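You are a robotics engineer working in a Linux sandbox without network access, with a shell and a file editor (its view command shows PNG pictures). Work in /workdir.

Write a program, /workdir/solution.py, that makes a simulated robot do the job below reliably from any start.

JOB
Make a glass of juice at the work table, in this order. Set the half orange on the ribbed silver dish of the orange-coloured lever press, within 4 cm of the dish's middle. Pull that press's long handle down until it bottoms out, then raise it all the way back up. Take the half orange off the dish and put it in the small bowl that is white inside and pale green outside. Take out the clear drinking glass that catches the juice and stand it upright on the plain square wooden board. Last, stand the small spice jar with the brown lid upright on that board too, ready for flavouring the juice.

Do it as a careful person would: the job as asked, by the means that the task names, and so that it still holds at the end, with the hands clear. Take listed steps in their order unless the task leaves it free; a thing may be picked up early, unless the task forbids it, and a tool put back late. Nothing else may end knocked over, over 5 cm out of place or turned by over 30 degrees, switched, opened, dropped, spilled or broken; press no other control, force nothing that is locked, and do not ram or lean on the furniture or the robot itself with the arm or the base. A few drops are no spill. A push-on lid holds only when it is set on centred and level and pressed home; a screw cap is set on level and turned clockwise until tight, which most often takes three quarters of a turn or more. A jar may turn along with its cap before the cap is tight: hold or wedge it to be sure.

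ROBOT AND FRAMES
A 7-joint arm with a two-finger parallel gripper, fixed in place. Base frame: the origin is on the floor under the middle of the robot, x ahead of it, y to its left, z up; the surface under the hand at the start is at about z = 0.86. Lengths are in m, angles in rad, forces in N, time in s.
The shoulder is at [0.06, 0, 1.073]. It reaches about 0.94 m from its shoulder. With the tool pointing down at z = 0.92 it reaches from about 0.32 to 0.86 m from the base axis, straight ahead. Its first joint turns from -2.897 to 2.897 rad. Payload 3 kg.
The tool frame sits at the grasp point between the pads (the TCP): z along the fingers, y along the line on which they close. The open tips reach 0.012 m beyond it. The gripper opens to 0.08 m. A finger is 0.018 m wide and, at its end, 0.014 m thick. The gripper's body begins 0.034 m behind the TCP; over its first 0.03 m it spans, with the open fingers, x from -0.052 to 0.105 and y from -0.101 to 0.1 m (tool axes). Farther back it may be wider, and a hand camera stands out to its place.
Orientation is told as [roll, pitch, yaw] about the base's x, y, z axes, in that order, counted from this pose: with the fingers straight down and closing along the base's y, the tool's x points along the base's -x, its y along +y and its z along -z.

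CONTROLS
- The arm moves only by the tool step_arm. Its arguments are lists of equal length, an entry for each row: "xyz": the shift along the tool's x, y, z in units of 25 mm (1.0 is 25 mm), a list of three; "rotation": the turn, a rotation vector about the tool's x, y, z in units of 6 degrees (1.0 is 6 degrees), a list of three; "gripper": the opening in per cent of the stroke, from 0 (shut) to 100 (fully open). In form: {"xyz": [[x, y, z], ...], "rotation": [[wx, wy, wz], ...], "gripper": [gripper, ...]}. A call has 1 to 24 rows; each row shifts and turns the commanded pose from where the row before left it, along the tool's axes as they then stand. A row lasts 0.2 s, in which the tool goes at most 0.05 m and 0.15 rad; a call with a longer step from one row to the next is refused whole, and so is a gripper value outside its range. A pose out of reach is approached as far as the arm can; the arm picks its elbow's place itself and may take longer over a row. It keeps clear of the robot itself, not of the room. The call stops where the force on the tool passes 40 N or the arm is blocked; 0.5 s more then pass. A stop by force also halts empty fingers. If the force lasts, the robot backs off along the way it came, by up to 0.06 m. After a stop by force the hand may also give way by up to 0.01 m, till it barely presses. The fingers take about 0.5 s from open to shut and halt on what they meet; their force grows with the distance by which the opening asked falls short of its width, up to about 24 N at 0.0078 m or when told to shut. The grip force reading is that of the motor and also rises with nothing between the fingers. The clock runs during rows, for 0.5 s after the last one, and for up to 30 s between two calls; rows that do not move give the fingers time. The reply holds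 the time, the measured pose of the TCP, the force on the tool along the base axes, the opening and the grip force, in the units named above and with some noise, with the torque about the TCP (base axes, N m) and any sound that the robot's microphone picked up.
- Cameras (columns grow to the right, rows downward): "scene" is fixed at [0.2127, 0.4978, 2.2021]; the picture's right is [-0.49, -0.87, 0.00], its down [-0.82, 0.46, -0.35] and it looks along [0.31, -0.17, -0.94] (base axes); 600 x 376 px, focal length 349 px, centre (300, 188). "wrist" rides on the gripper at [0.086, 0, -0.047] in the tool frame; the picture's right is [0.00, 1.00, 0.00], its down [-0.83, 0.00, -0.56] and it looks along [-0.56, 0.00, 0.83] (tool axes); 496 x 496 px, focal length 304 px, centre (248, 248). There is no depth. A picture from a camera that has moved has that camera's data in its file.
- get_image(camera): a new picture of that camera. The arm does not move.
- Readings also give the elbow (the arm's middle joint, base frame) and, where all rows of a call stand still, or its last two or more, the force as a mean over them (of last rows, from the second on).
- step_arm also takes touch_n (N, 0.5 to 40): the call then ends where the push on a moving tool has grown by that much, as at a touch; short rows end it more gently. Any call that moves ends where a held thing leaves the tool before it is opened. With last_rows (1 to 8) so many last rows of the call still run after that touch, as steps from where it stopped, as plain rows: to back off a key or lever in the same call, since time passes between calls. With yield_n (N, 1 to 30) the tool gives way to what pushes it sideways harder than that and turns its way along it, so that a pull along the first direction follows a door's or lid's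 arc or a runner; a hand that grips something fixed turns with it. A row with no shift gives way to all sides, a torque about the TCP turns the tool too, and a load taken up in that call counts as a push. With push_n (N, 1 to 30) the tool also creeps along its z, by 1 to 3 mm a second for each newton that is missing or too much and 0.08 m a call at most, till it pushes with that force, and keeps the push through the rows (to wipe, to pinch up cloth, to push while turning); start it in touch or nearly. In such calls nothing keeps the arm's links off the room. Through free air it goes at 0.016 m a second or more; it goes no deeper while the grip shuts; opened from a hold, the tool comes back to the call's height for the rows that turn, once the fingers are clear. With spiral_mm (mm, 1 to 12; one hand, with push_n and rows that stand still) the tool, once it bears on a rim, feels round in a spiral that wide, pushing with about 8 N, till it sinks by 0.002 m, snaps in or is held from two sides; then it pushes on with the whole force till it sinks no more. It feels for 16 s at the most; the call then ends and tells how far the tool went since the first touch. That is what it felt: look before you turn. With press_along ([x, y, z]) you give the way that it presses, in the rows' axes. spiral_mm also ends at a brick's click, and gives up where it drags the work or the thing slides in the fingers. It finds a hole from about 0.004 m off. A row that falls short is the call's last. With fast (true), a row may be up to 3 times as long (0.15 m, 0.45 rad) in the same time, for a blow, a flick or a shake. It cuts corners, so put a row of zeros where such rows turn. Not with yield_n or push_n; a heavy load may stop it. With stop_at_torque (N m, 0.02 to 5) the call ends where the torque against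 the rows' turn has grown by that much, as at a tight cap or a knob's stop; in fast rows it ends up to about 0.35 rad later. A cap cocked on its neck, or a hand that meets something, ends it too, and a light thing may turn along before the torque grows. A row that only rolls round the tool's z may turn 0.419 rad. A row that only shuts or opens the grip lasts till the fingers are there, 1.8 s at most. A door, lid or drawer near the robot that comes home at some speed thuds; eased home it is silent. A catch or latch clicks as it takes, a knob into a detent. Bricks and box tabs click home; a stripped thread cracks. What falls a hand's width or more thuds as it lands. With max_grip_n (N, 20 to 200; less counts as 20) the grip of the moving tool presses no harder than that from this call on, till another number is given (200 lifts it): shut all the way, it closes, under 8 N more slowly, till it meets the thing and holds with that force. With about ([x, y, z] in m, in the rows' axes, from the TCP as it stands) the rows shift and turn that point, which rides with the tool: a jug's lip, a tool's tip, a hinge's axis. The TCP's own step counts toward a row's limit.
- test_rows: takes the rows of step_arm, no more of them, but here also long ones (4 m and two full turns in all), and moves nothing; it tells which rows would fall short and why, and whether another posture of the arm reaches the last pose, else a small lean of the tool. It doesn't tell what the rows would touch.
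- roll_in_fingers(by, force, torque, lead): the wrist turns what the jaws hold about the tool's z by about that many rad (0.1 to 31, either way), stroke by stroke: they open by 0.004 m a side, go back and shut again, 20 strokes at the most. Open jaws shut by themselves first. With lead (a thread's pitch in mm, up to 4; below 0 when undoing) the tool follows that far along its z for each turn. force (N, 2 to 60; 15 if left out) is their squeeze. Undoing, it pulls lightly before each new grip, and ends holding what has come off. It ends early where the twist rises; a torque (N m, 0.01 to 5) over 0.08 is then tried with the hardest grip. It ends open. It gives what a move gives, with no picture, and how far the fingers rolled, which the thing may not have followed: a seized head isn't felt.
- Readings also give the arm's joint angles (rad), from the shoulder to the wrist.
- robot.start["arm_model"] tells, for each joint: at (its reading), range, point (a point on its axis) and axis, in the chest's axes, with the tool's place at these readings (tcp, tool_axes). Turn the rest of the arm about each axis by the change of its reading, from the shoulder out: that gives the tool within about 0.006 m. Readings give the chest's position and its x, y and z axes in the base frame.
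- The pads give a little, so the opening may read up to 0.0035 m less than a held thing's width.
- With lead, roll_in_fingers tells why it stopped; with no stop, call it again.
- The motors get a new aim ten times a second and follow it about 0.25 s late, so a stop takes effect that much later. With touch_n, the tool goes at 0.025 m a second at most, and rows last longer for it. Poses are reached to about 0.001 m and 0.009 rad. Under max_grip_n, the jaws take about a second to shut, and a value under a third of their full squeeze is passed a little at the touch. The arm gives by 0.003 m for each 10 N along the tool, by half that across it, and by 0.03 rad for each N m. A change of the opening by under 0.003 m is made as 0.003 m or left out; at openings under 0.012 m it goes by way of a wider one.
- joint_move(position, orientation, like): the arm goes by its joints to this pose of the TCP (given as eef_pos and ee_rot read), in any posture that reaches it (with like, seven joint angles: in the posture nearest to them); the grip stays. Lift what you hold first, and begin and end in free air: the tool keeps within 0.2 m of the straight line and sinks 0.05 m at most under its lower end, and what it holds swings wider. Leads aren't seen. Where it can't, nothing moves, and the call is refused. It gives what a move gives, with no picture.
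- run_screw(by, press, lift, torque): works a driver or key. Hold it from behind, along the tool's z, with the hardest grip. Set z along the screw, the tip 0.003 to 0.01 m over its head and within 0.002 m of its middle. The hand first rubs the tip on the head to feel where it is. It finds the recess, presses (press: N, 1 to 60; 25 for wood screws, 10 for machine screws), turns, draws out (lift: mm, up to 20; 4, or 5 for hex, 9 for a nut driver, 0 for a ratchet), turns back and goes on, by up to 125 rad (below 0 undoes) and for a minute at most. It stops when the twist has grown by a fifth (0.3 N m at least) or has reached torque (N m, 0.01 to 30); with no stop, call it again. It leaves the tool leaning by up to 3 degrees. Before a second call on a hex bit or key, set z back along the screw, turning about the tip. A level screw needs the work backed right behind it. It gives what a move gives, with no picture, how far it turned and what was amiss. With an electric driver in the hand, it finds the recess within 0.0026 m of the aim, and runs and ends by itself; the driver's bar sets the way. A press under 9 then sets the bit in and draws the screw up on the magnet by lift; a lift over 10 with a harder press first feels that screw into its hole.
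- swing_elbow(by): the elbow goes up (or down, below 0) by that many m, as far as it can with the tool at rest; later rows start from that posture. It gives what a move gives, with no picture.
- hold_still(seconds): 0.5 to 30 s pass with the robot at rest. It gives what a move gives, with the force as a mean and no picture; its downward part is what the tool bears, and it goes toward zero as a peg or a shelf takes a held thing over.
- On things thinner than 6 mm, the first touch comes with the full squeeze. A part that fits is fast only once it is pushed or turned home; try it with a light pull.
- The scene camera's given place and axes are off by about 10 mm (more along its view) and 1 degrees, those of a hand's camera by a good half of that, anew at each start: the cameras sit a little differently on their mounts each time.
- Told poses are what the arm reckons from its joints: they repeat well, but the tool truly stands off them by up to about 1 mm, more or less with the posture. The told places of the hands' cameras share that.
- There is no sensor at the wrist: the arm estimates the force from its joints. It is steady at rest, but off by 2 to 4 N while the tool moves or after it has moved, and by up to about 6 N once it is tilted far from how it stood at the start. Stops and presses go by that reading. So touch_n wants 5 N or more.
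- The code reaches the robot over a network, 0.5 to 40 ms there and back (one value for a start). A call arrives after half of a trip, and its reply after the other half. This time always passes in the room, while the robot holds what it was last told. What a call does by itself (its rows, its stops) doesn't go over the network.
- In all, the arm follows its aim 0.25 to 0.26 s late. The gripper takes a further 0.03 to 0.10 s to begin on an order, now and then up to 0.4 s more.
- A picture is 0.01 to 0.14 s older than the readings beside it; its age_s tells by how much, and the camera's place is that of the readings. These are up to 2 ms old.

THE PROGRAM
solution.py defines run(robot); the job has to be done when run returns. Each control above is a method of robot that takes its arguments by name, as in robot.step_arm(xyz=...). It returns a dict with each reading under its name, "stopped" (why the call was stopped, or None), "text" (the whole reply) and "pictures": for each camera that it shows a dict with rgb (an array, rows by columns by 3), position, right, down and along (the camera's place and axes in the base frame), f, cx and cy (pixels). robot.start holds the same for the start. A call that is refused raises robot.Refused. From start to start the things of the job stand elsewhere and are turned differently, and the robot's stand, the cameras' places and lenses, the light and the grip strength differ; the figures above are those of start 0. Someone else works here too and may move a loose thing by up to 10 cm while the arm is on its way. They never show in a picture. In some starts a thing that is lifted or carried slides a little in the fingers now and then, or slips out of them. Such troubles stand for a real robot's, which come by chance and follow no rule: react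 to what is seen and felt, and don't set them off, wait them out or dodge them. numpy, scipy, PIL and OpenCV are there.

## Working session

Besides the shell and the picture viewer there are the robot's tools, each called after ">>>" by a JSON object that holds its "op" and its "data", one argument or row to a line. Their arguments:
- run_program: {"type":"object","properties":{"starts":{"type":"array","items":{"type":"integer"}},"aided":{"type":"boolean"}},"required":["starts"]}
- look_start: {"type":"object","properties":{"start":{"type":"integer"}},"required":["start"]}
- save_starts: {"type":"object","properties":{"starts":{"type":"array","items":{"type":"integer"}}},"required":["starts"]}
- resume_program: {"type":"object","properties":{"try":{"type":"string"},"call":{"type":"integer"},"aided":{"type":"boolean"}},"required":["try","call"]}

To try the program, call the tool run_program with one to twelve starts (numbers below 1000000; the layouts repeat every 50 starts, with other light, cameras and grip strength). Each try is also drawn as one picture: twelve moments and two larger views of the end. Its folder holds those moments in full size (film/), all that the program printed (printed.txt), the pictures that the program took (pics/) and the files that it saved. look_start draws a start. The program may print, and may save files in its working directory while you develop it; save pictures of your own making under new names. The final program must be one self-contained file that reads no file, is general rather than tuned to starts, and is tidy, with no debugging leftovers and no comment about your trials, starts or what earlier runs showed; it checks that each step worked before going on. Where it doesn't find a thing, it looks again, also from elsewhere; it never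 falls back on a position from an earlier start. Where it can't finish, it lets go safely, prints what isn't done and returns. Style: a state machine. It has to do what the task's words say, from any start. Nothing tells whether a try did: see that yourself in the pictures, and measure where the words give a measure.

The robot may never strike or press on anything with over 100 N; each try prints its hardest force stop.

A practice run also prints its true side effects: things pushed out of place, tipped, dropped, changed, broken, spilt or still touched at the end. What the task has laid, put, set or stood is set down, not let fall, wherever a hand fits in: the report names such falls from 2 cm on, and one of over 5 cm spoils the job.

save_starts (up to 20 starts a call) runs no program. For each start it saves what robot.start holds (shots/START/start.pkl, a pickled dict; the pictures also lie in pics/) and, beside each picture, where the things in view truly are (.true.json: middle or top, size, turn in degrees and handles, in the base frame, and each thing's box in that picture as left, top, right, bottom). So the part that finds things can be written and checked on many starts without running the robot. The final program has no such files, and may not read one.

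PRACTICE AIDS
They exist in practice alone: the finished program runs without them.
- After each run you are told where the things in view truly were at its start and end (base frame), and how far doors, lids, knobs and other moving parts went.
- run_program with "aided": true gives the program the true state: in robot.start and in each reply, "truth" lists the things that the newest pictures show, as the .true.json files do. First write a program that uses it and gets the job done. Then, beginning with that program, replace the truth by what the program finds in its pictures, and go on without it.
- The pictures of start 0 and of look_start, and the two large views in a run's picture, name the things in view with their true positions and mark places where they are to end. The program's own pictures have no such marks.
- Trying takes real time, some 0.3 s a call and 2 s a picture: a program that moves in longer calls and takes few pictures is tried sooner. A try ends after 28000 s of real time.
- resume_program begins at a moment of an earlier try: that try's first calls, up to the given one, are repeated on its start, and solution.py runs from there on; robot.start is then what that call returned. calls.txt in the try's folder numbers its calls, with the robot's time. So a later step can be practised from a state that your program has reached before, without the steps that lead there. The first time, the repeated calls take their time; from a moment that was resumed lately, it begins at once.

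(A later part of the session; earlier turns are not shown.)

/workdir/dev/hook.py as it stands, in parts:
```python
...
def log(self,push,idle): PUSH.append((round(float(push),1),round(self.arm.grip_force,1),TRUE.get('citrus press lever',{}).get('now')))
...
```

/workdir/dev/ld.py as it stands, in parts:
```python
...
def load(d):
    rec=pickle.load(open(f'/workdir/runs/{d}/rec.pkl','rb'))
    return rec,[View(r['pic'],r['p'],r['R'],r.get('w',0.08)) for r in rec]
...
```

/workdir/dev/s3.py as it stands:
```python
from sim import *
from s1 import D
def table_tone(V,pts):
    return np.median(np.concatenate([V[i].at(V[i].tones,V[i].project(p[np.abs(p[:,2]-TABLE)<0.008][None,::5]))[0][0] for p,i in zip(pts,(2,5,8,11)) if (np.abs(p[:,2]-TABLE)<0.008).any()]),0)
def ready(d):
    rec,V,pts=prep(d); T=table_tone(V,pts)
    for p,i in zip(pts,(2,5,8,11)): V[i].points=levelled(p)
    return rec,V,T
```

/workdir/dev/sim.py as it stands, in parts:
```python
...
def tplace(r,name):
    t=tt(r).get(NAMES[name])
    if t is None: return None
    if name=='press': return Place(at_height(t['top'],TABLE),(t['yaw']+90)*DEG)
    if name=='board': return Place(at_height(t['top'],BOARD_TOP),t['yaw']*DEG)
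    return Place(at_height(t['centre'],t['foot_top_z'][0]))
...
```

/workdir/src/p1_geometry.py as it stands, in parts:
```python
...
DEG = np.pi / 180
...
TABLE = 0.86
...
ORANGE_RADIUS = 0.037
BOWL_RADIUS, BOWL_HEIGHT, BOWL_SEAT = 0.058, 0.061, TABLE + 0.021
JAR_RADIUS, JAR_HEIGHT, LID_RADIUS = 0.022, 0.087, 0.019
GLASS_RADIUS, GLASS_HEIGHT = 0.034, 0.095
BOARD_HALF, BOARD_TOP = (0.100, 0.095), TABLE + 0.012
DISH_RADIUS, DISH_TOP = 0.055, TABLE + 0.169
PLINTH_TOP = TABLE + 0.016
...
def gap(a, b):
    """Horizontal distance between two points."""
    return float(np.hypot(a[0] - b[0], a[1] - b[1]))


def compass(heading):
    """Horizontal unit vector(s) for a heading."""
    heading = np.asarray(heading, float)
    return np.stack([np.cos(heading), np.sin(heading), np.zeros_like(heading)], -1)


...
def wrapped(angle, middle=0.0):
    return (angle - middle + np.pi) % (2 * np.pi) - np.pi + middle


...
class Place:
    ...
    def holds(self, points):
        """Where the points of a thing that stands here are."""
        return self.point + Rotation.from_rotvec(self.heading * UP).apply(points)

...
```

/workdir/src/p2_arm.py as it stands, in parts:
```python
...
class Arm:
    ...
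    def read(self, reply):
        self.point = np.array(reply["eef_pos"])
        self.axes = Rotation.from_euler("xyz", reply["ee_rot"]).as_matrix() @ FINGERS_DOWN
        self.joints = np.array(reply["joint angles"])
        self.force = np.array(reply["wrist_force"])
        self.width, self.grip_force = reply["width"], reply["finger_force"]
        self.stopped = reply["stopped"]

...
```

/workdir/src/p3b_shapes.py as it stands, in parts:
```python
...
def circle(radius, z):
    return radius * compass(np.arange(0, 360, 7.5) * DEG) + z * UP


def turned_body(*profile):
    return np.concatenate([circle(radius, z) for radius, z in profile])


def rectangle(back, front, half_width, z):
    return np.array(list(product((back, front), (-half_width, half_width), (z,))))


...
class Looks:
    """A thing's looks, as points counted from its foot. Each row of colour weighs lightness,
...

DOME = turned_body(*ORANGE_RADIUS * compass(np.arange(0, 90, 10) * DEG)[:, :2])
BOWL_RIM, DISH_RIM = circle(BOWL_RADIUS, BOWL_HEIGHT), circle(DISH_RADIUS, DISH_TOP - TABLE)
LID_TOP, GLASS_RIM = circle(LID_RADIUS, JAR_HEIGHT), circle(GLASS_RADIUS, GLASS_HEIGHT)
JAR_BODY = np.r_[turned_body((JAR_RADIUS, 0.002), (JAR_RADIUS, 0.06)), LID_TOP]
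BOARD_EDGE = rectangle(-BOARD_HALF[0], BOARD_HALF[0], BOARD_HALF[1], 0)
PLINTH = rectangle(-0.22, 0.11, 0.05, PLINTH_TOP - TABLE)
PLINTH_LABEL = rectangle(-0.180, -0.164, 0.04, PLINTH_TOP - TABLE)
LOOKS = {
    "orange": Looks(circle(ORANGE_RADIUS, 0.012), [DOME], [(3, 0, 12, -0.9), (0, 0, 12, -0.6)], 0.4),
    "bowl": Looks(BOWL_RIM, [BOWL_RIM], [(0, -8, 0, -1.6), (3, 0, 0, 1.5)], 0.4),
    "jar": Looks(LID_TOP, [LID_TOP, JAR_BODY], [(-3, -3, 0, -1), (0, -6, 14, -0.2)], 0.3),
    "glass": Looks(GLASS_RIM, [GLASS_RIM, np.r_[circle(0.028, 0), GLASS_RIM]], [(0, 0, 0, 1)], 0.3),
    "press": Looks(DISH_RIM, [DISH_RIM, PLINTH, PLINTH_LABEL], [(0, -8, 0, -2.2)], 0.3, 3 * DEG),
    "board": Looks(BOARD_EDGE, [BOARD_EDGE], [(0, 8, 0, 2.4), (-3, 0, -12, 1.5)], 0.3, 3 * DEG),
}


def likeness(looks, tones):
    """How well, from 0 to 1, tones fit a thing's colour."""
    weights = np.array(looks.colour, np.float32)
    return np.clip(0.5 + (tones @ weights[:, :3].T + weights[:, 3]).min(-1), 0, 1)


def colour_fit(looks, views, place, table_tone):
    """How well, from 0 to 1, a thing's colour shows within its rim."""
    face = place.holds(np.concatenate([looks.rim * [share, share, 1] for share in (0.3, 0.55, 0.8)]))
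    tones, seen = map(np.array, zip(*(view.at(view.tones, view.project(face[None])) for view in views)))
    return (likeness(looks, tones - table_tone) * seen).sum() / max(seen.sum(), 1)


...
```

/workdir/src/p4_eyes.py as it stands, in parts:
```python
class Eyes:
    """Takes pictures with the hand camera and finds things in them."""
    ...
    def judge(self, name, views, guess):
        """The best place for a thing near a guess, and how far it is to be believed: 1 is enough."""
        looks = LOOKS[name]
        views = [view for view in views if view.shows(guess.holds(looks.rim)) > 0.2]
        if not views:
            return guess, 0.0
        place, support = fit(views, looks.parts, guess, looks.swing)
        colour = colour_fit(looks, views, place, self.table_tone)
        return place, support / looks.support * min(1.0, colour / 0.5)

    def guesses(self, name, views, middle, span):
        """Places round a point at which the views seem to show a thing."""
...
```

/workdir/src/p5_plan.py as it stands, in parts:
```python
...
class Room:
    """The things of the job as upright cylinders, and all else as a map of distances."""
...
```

```bash
cd /workdir/dev; python - <<'E'
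import pickle,numpy as np
T=pickle.load(open('T50.pkl','rb'))
print(T[0]['citrus press lever'])
for d in ['026_start41','026_start36','024_start24','024_start17','024_start3','024_start34']:
    L,P=pickle.load(open(f'/workdir/runs/{d}/log.pkl','rb'))
    print(d,[(p[0],p[2]) for p in P], L[-1][0])
E
cat ../runs/026_start41/printed.txt | cut -c1-300 | head -20
```

```text
{'name': 'citrus press lever', 'centre': [0.776, 0.33, 1.212], 'handles': [[0.838, 0.33, 1.297]], 'moves': 'turns', 'axis': [0.0, -1.0, 0.0], 'pivot': [0.735, 0.33, 1.079], 'now': -0.0, 'shut_open': [0.0, 106.0], 'box': [237, 88, 282, 166]}
026_start41 [(0.4, 91.5), (0.4, 92.4), (0.5, 93.2), (0.2, 94.1), (1.2, 94.4), (3.7, 94.6), (6.6, 95.2), (10.9, 95.5), (16.6, 96.0), (18.9, 96.1), (21.4, 96.2), (25.2, 96.4), (26.0, 96.4), (28.1, 96.5), (28.0, 96.5)] 234.0
026_start36 [(-0.5, 91.5), (-1.6, 92.4), (-0.1, 93.2), (-2.6, 94.0), (-0.6, 94.4), (1.7, 94.5), (5.9, 95.1), (11.7, 95.6), (15.0, 96.0), (23.3, 96.2), (24.8, 96.3), (26.2, 96.4), (27.7, 96.4), (27.7, 96.4)] 244.2
024_start24 [(0.3, 91.5), (-0.1, 92.4), (-0.3, 93.3), (-1.1, 94.2), (-0.1, 94.5), (2.3, 94.6), (6.0, 95.2), (9.6, 95.6), (14.3, 95.9), (20.2, 96.2), (23.6, 96.3), (24.6, 96.5), (24.6, 96.7), (25.6, 96.9), (26.6, 97.1), (26.1, 97.1)] 247.0
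024_start17 [(0.9, 91.6), (1.1, 92.4), (1.3, 93.2), (-0.1, 94.1), (0.2, 94.5), (4.1, 94.5), (7.0, 95.0), (10.3, 95.5), (14.9, 95.9), (21.2, 96.2), (22.8, 96.3), (26.9, 96.4), (27.0, 96.4)] 237.4
024_start3 [(0.9, 91.3), (1.8, 92.1), (1.5, 92.9), (1.5, 93.9), (2.6, 94.3), (4.3, 94.4), (8.5, 95.0), (12.2, 95.5), (16.9, 95.9), (20.1, 96.1), (22.9, 96.2), (25.1, 96.3), (26.6, 96.3), (26.5, 96.3)] 233.6
024_start34 [(0.5, 91.5), (0.2, 92.3), (0.1, 93.2), (0.5, 94.1), (1.6, 94.5), (4.5, 94.6), (7.1, 95.1), (11.9, 95.6), (16.9, 96.0), (19.2, 96.1), (21.9, 96.2), (24.0, 96.3), (25.0, 96.4), (27.1, 96.4), (27.2, 96.5)] 228.8
  push (28.0, 13.1, 96.5) lever -0.0
  plan fill_bowl turn 158 pitch 130 [6.202e+00 3.889e+00 4.000e-03 1.100e-02 0.000e+00]
  plan take_glass turn 105 pitch 170 [ 1.5658e+01  0.0000e+00  7.4000e-02 -2.0000e-03  4.6500e-01]
```

```bash
cd /workdir/src; cp p6_job.py ../dev/p6_old.txt; python - <<'E'
import re
s=open('p3b_shapes.py').read()
i=s.index('DOME = '); j=s.index('def likeness')
s=s[:i]+'''DOME = turned_body(*ORANGE_RADIUS * compass(np.arange(0, 90, 10) * DEG)[:, :2])
BOWL_RIM = circle(0.057, BOWL_HEIGHT)
BOWL_BODY = np.r_[turned_body((0.037, 0.012), (0.052, 0.035)), BOWL_RIM]
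LID_TOP = circle(0.018, JAR_HEIGHT)
JAR_BODY = np.r_[turned_body((JAR_RADIUS, 0.003), (0.0213, 0.055)), LID_TOP]
GLASS_RIM = circle(0.0335, GLASS_HEIGHT)
GLASS_BODY = np.r_[circle(0.025, 0), GLASS_RIM]
DISH_RIM = circle(DISH_RADIUS, DISH_TOP - TABLE)
PLINTH = rectangle(-0.22, 0.11, 0.05, PLINTH_TOP - TABLE)
PLINTH_LABEL = rectangle(-0.180, -0.164, 0.04, PLINTH_TOP - TABLE)
BOARD_EDGE = rectangle(-0.1, 0.1, 0.095, 0)
ORANGE_COLOUR = [(3, 0, 12, -0.7), (0, 0, 12, -0.4)]
LOOKS = {
    "orange": Looks(circle(ORANGE_RADIUS, 0.012), [DOME], ORANGE_COLOUR, 0.42),
    "bowl": Looks(BOWL_RIM, [BOWL_RIM, BOWL_BODY], [(0, -8, 0, -1.6), (3, 0, 0, 1.5)], 0.38),
    "jar": Looks(LID_TOP, [LID_TOP, JAR_BODY], [(-3, -3, 0, -1), (-0.7, -6, 14, -0.4)], 0.32),
    "glass": Looks(GLASS_RIM, [GLASS_RIM, GLASS_BODY], [(0, 0, 0, 1)], 0.33),
    "press": Looks(DISH_RIM, [DISH_RIM, PLINTH, PLINTH_LABEL], [(0, -8, 0, -2.2)], 0.35, 3 * DEG),
    "board": Looks(BOARD_EDGE, [BOARD_EDGE], [(0, 8, 0, 2.4), (-3, 0, -12, 1.5)], 0.33, 3 * DEG),
}


'''+s[j:]
s=s.replace('''def likeness(looks, tones):
    """How well, from 0 to 1, tones fit a thing's colour."""
    weights = np.array(looks.colour, np.float32)''','''def likeness(colour, tones):
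    """How well, from 0 to 1, tones fit a colour."""
    weights = np.array(colour, np.float32)''')
s=s.replace('''def colour_fit(looks, views, place, table_tone):
    """How well, from 0 to 1, a thing's colour shows within its rim."""
    face = place.holds(np.concatenate([looks.rim *''','''def colour_fit(colour, rim, views, place, table_tone):
    """How well, from 0 to 1, a colour shows within a thing's rim."""
    face = place.holds(np.concatenate([rim *''')
s=s.replace("likeness(looks, tones","likeness(colour, tones",1).replace("likeness(looks, tones","likeness(looks.colour, tones")
open('p3b_shapes.py','w').write(s)
s=open('p1_geometry.py').read()
s=s.replace("BOARD_HALF, BOARD_TOP = (0.100, 0.095), TABLE + 0.012\n","BOARD_TOP = TABLE + 0.012\n")
open('p1_geometry.py','w').write(s)
s=open('p4_eyes.py').read()
s=s.replace('''colour = colour_fit(looks, views, place, self.table_tone)
        return place, support / looks.support * min(1.0, colour / 0.5)''','''colour = colour_fit(looks.colour, looks.rim, views, place, self.table_tone)
        return place, support / looks.support * min(1.0, 0.7 + 0.6 * colour)''')
open('p4_eyes.py','w').write(s)
E
cd ../dev; python s8.py; cat > s11.py <<'E'
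from s8 import *
for d in D[:17]:
    rec,V,T=ready(d); room=Room(); E=Eyes.__new__(Eyes); E.room=room; E.table_tone=T; o=f'{d[4:]:8s}'; t0=time.time()
    for n in ('press','board','bowl','orange','jar'):
        t=tplace(rec[12],n); R=[E.judge(n,V[1:13],g) for g in E.guesses(n,V[1:13],E.TABLE_MIDDLE,E.TABLE_SPAN)]
        room.places[n]=max(R,key=lambda r:r[1])[0]
        good=[r for r in R if gap(r[0].point,t.point)<0.03]; bad=[r[1] for r in R if gap(r[0].point,t.point)>=0.03]
        g=max(good,key=lambda r:r[1]) if good else None
        o+=' | '+('%2.0f %4.1f %.2f'%(gap(g[0].point,t.point)*1000,wrapped(2*(g[0].heading-t.heading))/DEG/2,g[1]) if good else '-- miss --  ')+' / %.2f'%max(bad,default=0)
    print(o,'%.0fs'%(time.time()-t0))
E
python s11.py
```

```text
        |press13  |glass13  |glass16  |orange14 |orange15 |orange17 |bowl18   |orange19 |glass20  |board21  |glass22  |jar23    |board24  |jar25    
start1  | 1 57/20 | 6 35/17 | 6 40/22 | 1 68/19 | 3 58/29 |17 39/21 | 3 70/17 | 1 66/28 | 3 61/26 | 5 19/25 | 2 60/30 | 2 53/16 | 1 54/40 | 0 57/19 
start17 | 2 58/17 | 3 34/21 | 4 39/20 | 0 64/16 | 1 54/26 | 2 63/20 | 3 49/23 | 6 23/34 | 3 59/25 |11 17/28 | 2 59/18 | 1 62/14 | 2 44/34 | 2 59/21 
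start0  | 3 58/20 | 6 31/21 | 4 39/25 | 1 70/12 | 3 61/19 | 3 57/27 | 5 65/21 |10 67/31 | 4 61/33 | 3  5/28 | 3 52/21 | 2 60/14 | 7 51/34 | 2 59/16 
start14 | 3 61/19 | 2 34/22 | 5 41/21 | 2 64/17 | 2 64/24 | 3 69/28 | 3 71/16 | 1 71/24 | 1 57/29 | 4 18/27 | 1 57/20 | 3 56/18 | 2 44/29 | 3 53/23 
start18 | 2 62/21 | 4 34/20 | 4 39/26 | 2 70/14 | 1 61/16 | 3 64/36 | 3 71/18 | 2 70/31 | 4 60/23 |16 15/27 | 2 58/27 | 1 63/16 | 3 42/31 | 1 58/17 
start2  | 1 57/19 | 5 32/21 | 2 37/21 | 1 71/18 | 1 56/25 | 1 64/27 | 3 65/20 |15 59/33 | 2 60/21 | 5 20/28 | 2 58/20 | 1 60/10 | 3 49/35 | 1 57/18 
start20 | 4 57/20 | 6 29/22 | 4 39/24 | 2 70/15 | 2 58/25 | 2 68/25 | 5 64/24 |12 67/28 | 4 58/18 | 9 10/23 | 4 58/16 | 1 63/19 | 5 54/47 | 2 57/18 
start28 | 6 58/21 | 4 26/19 | 8 36/20 | 2 70/17 | 6 61/18 | 9 67/23 | 3 68/20 | 6 71/36 | 1 57/33 | 2 27/24 | 1 56/19 | 3 50/27 | 5 50/38 | 4 54/21 
start3  | 4 65/22 | 1 31/18 | 2 34/22 | 4 68/19 | 6 68/20 | 6 68/19 | 1 57/27 | 3  0/14 | 7 59/28 |14 10/37 | 6 50/28 | 3 44/21 | 3 49/34 | 3 56/23 
start34 | 2 53/20 | 2 26/19 | 6 33/20 | 2 62/14 | 2 52/24 | 4 65/26 | 2 58/12 |25 14/29 | 5 56/32 | 6 21/28 | 2 53/15 | 2 43/15 | 1 45/38 | 2 57/17 
start49 | 3 55/18 | 7 28/20 | 3 38/24 | 1 67/17 | 2 58/28 | 1 60/27 | 5 56/18 |25 53/45 | 3 64/22 | 3 14/24 | 3 61/19 | 1 42/18 | 2 45/39 | 3 57/14 
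start9  | 2 59/16 | 6 33/21 | 1 39/24 | 1 65/21 | 3 55/22 | 2 66/27 | 4 70/16 | 1 68/36 | 3 57/42 |15 10/28 | 5 55/22 | 0 58/15 | 5 55/40 | 0 55/18 
start24 | 2 64/19 | 3 36/21 | 3 36/25 | 2 70/14 | 3 62/20 | 4 65/19 | 5 50/25 |10 19/31 | 4 61/20 | 5 34/24 | 1 61/32 | 2 64/ 9 | 2 49/32 | 2 60/19 
start36 | 2 59/22 | 4 34/26 | 3 39/25 | 1 70/16 | 2 52/25 | 2 62/25 | 4 60/20 |20 54/31 | 3 62/30 | 8  8/30 | 2 61/24 | 0 53/20 | 2 50/43 | 3 59/22 
start41 | 1 61/20 | 4 32/18 | 4 39/19 | 1 69/20 | 1 62/18 | 2 66/18 | 0 75/14 | 4 76/27 | 5 60/25 |18 27/28 | 4 64/23 | 1 62/12 | 2 52/34 | 0 54/20 
start30 | 1 63/23 | 3 31/21 | 4 37/20 | 2 69/14 | 3 57/18 | 4 65/24 | 2 55/21 |28 49/33 | 3 58/26 | 3 29/25 | 2 55/21 | 1 60/11 | 2 49/42 | 2 55/24 
start1   |  1 -0.4 1.56 / 0.37 |  4 -0.1 1.28 / 0.00 |  2  0.0 1.78 / 0.55 |  1  0.0 1.78 / 0.55 |  1  0.0 1.45 / 0.53 11s
start17  |  2  0.0 1.60 / 0.36 |  0  0.2 1.35 / 1.05 |  1  0.0 1.79 / 0.51 |  1  0.0 1.65 / 0.47 |  2  0.0 1.46 / 0.53 12s
start0   |  2  0.0 1.58 / 0.53 | 17 -2.4 1.51 / 0.74 |  4  0.0 1.82 / 0.61 |  1  0.0 1.79 / 0.58 |  2  0.0 1.52 / 0.57 14s
start14  |  3  0.0 1.61 / 0.28 |  2  0.6 1.46 / 0.90 |  2  0.0 1.99 / 0.57 |  1  0.0 1.69 / 0.52 |  2  0.0 1.58 / 0.57 10s
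start18  |  1 -0.4 1.67 / 0.35 |  1 -0.6 1.36 / 0.00 |  1  0.0 1.87 / 0.56 |  1  0.0 1.74 / 0.45 |  1  0.0 1.46 / 0.28 11s
start2   |  2 -0.4 1.60 / 0.34 |  1 -0.4 1.32 / 0.86 |  1  0.0 1.81 / 0.56 |  1  0.0 1.66 / 0.39 |  1  0.0 1.62 / 0.28 10s
start20  |  1  0.0 1.48 / 0.22 |  4  1.0 1.67 / 1.04 |  3  0.0 1.53 / 0.53 |  2  0.0 1.62 / 0.53 |  2  0.0 1.51 / 0.42 11s
start28  |  5 -0.4 1.43 / 0.37 |  3  0.5 1.39 / 0.91 |  4  0.0 1.69 / 0.54 |  3  0.0 1.46 / 0.56 | -- miss --   / 0.45 11s
start3   |  4  0.4 1.67 / 0.46 |  2 -0.1 1.55 / 0.76 |  4  0.0 1.81 / 0.59 |  3  0.0 1.61 / 0.50 |  3  0.0 1.48 / 0.46 10s
start34  |  4 -0.7 1.35 / 0.37 |  1 -0.1 1.66 / 0.00 |  1  0.0 1.59 / 0.50 |  1  0.0 1.44 / 0.51 |  1  0.0 1.52 / 0.48 11s
start49  |  4  0.0 1.54 / 0.32 |  2  0.1 1.43 / 1.03 |  2  0.0 1.73 / 0.46 |  2  0.0 1.73 / 0.53 |  4  0.0 1.34 / 0.48 11s
start9   |  2 -0.4 1.57 / 0.24 |  0 -0.1 1.50 / 0.91 |  1  0.0 1.75 / 0.57 |  1  0.0 1.71 / 0.51 |  2  0.0 1.46 / 0.51 11s
start24  |  4  0.0 1.67 / 0.36 |  3 -0.5 1.48 / 0.49 |  4  0.0 1.76 / 0.56 |  4  0.0 1.86 / 0.46 |  4  0.0 1.57 / 0.62 11s
start36  |  2  0.0 1.63 / 0.41 |  3 -0.4 1.43 / 0.85 |  1  0.0 1.86 / 0.54 |  2  0.0 1.62 / 0.54 |  2  0.0 1.40 / 0.43 11s
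start41  |  1 -0.4 1.66 / 0.44 |  2  0.4 1.35 / 1.02 |  3  0.0 1.82 / 0.56 |  2  0.0 1.66 / 0.47 |  3  0.0 1.69 / 0.36 10s
start30  |  2  0.0 1.59 / 0.38 |  1 -0.1 1.42 / 0.73 |  3  0.0 1.78 / 0.52 |  2  0.0 1.59 / 0.51 |  1  0.0 1.44 / 0.67 11s
start5   |  3  0.0 1.61 / 0.33 |  2  0.9 1.60 / 0.79 |  3  0.0 1.88 / 0.56 |  2  0.0 1.72 / 0.37 |  2  0.0 1.45 / 0.49 11s
```

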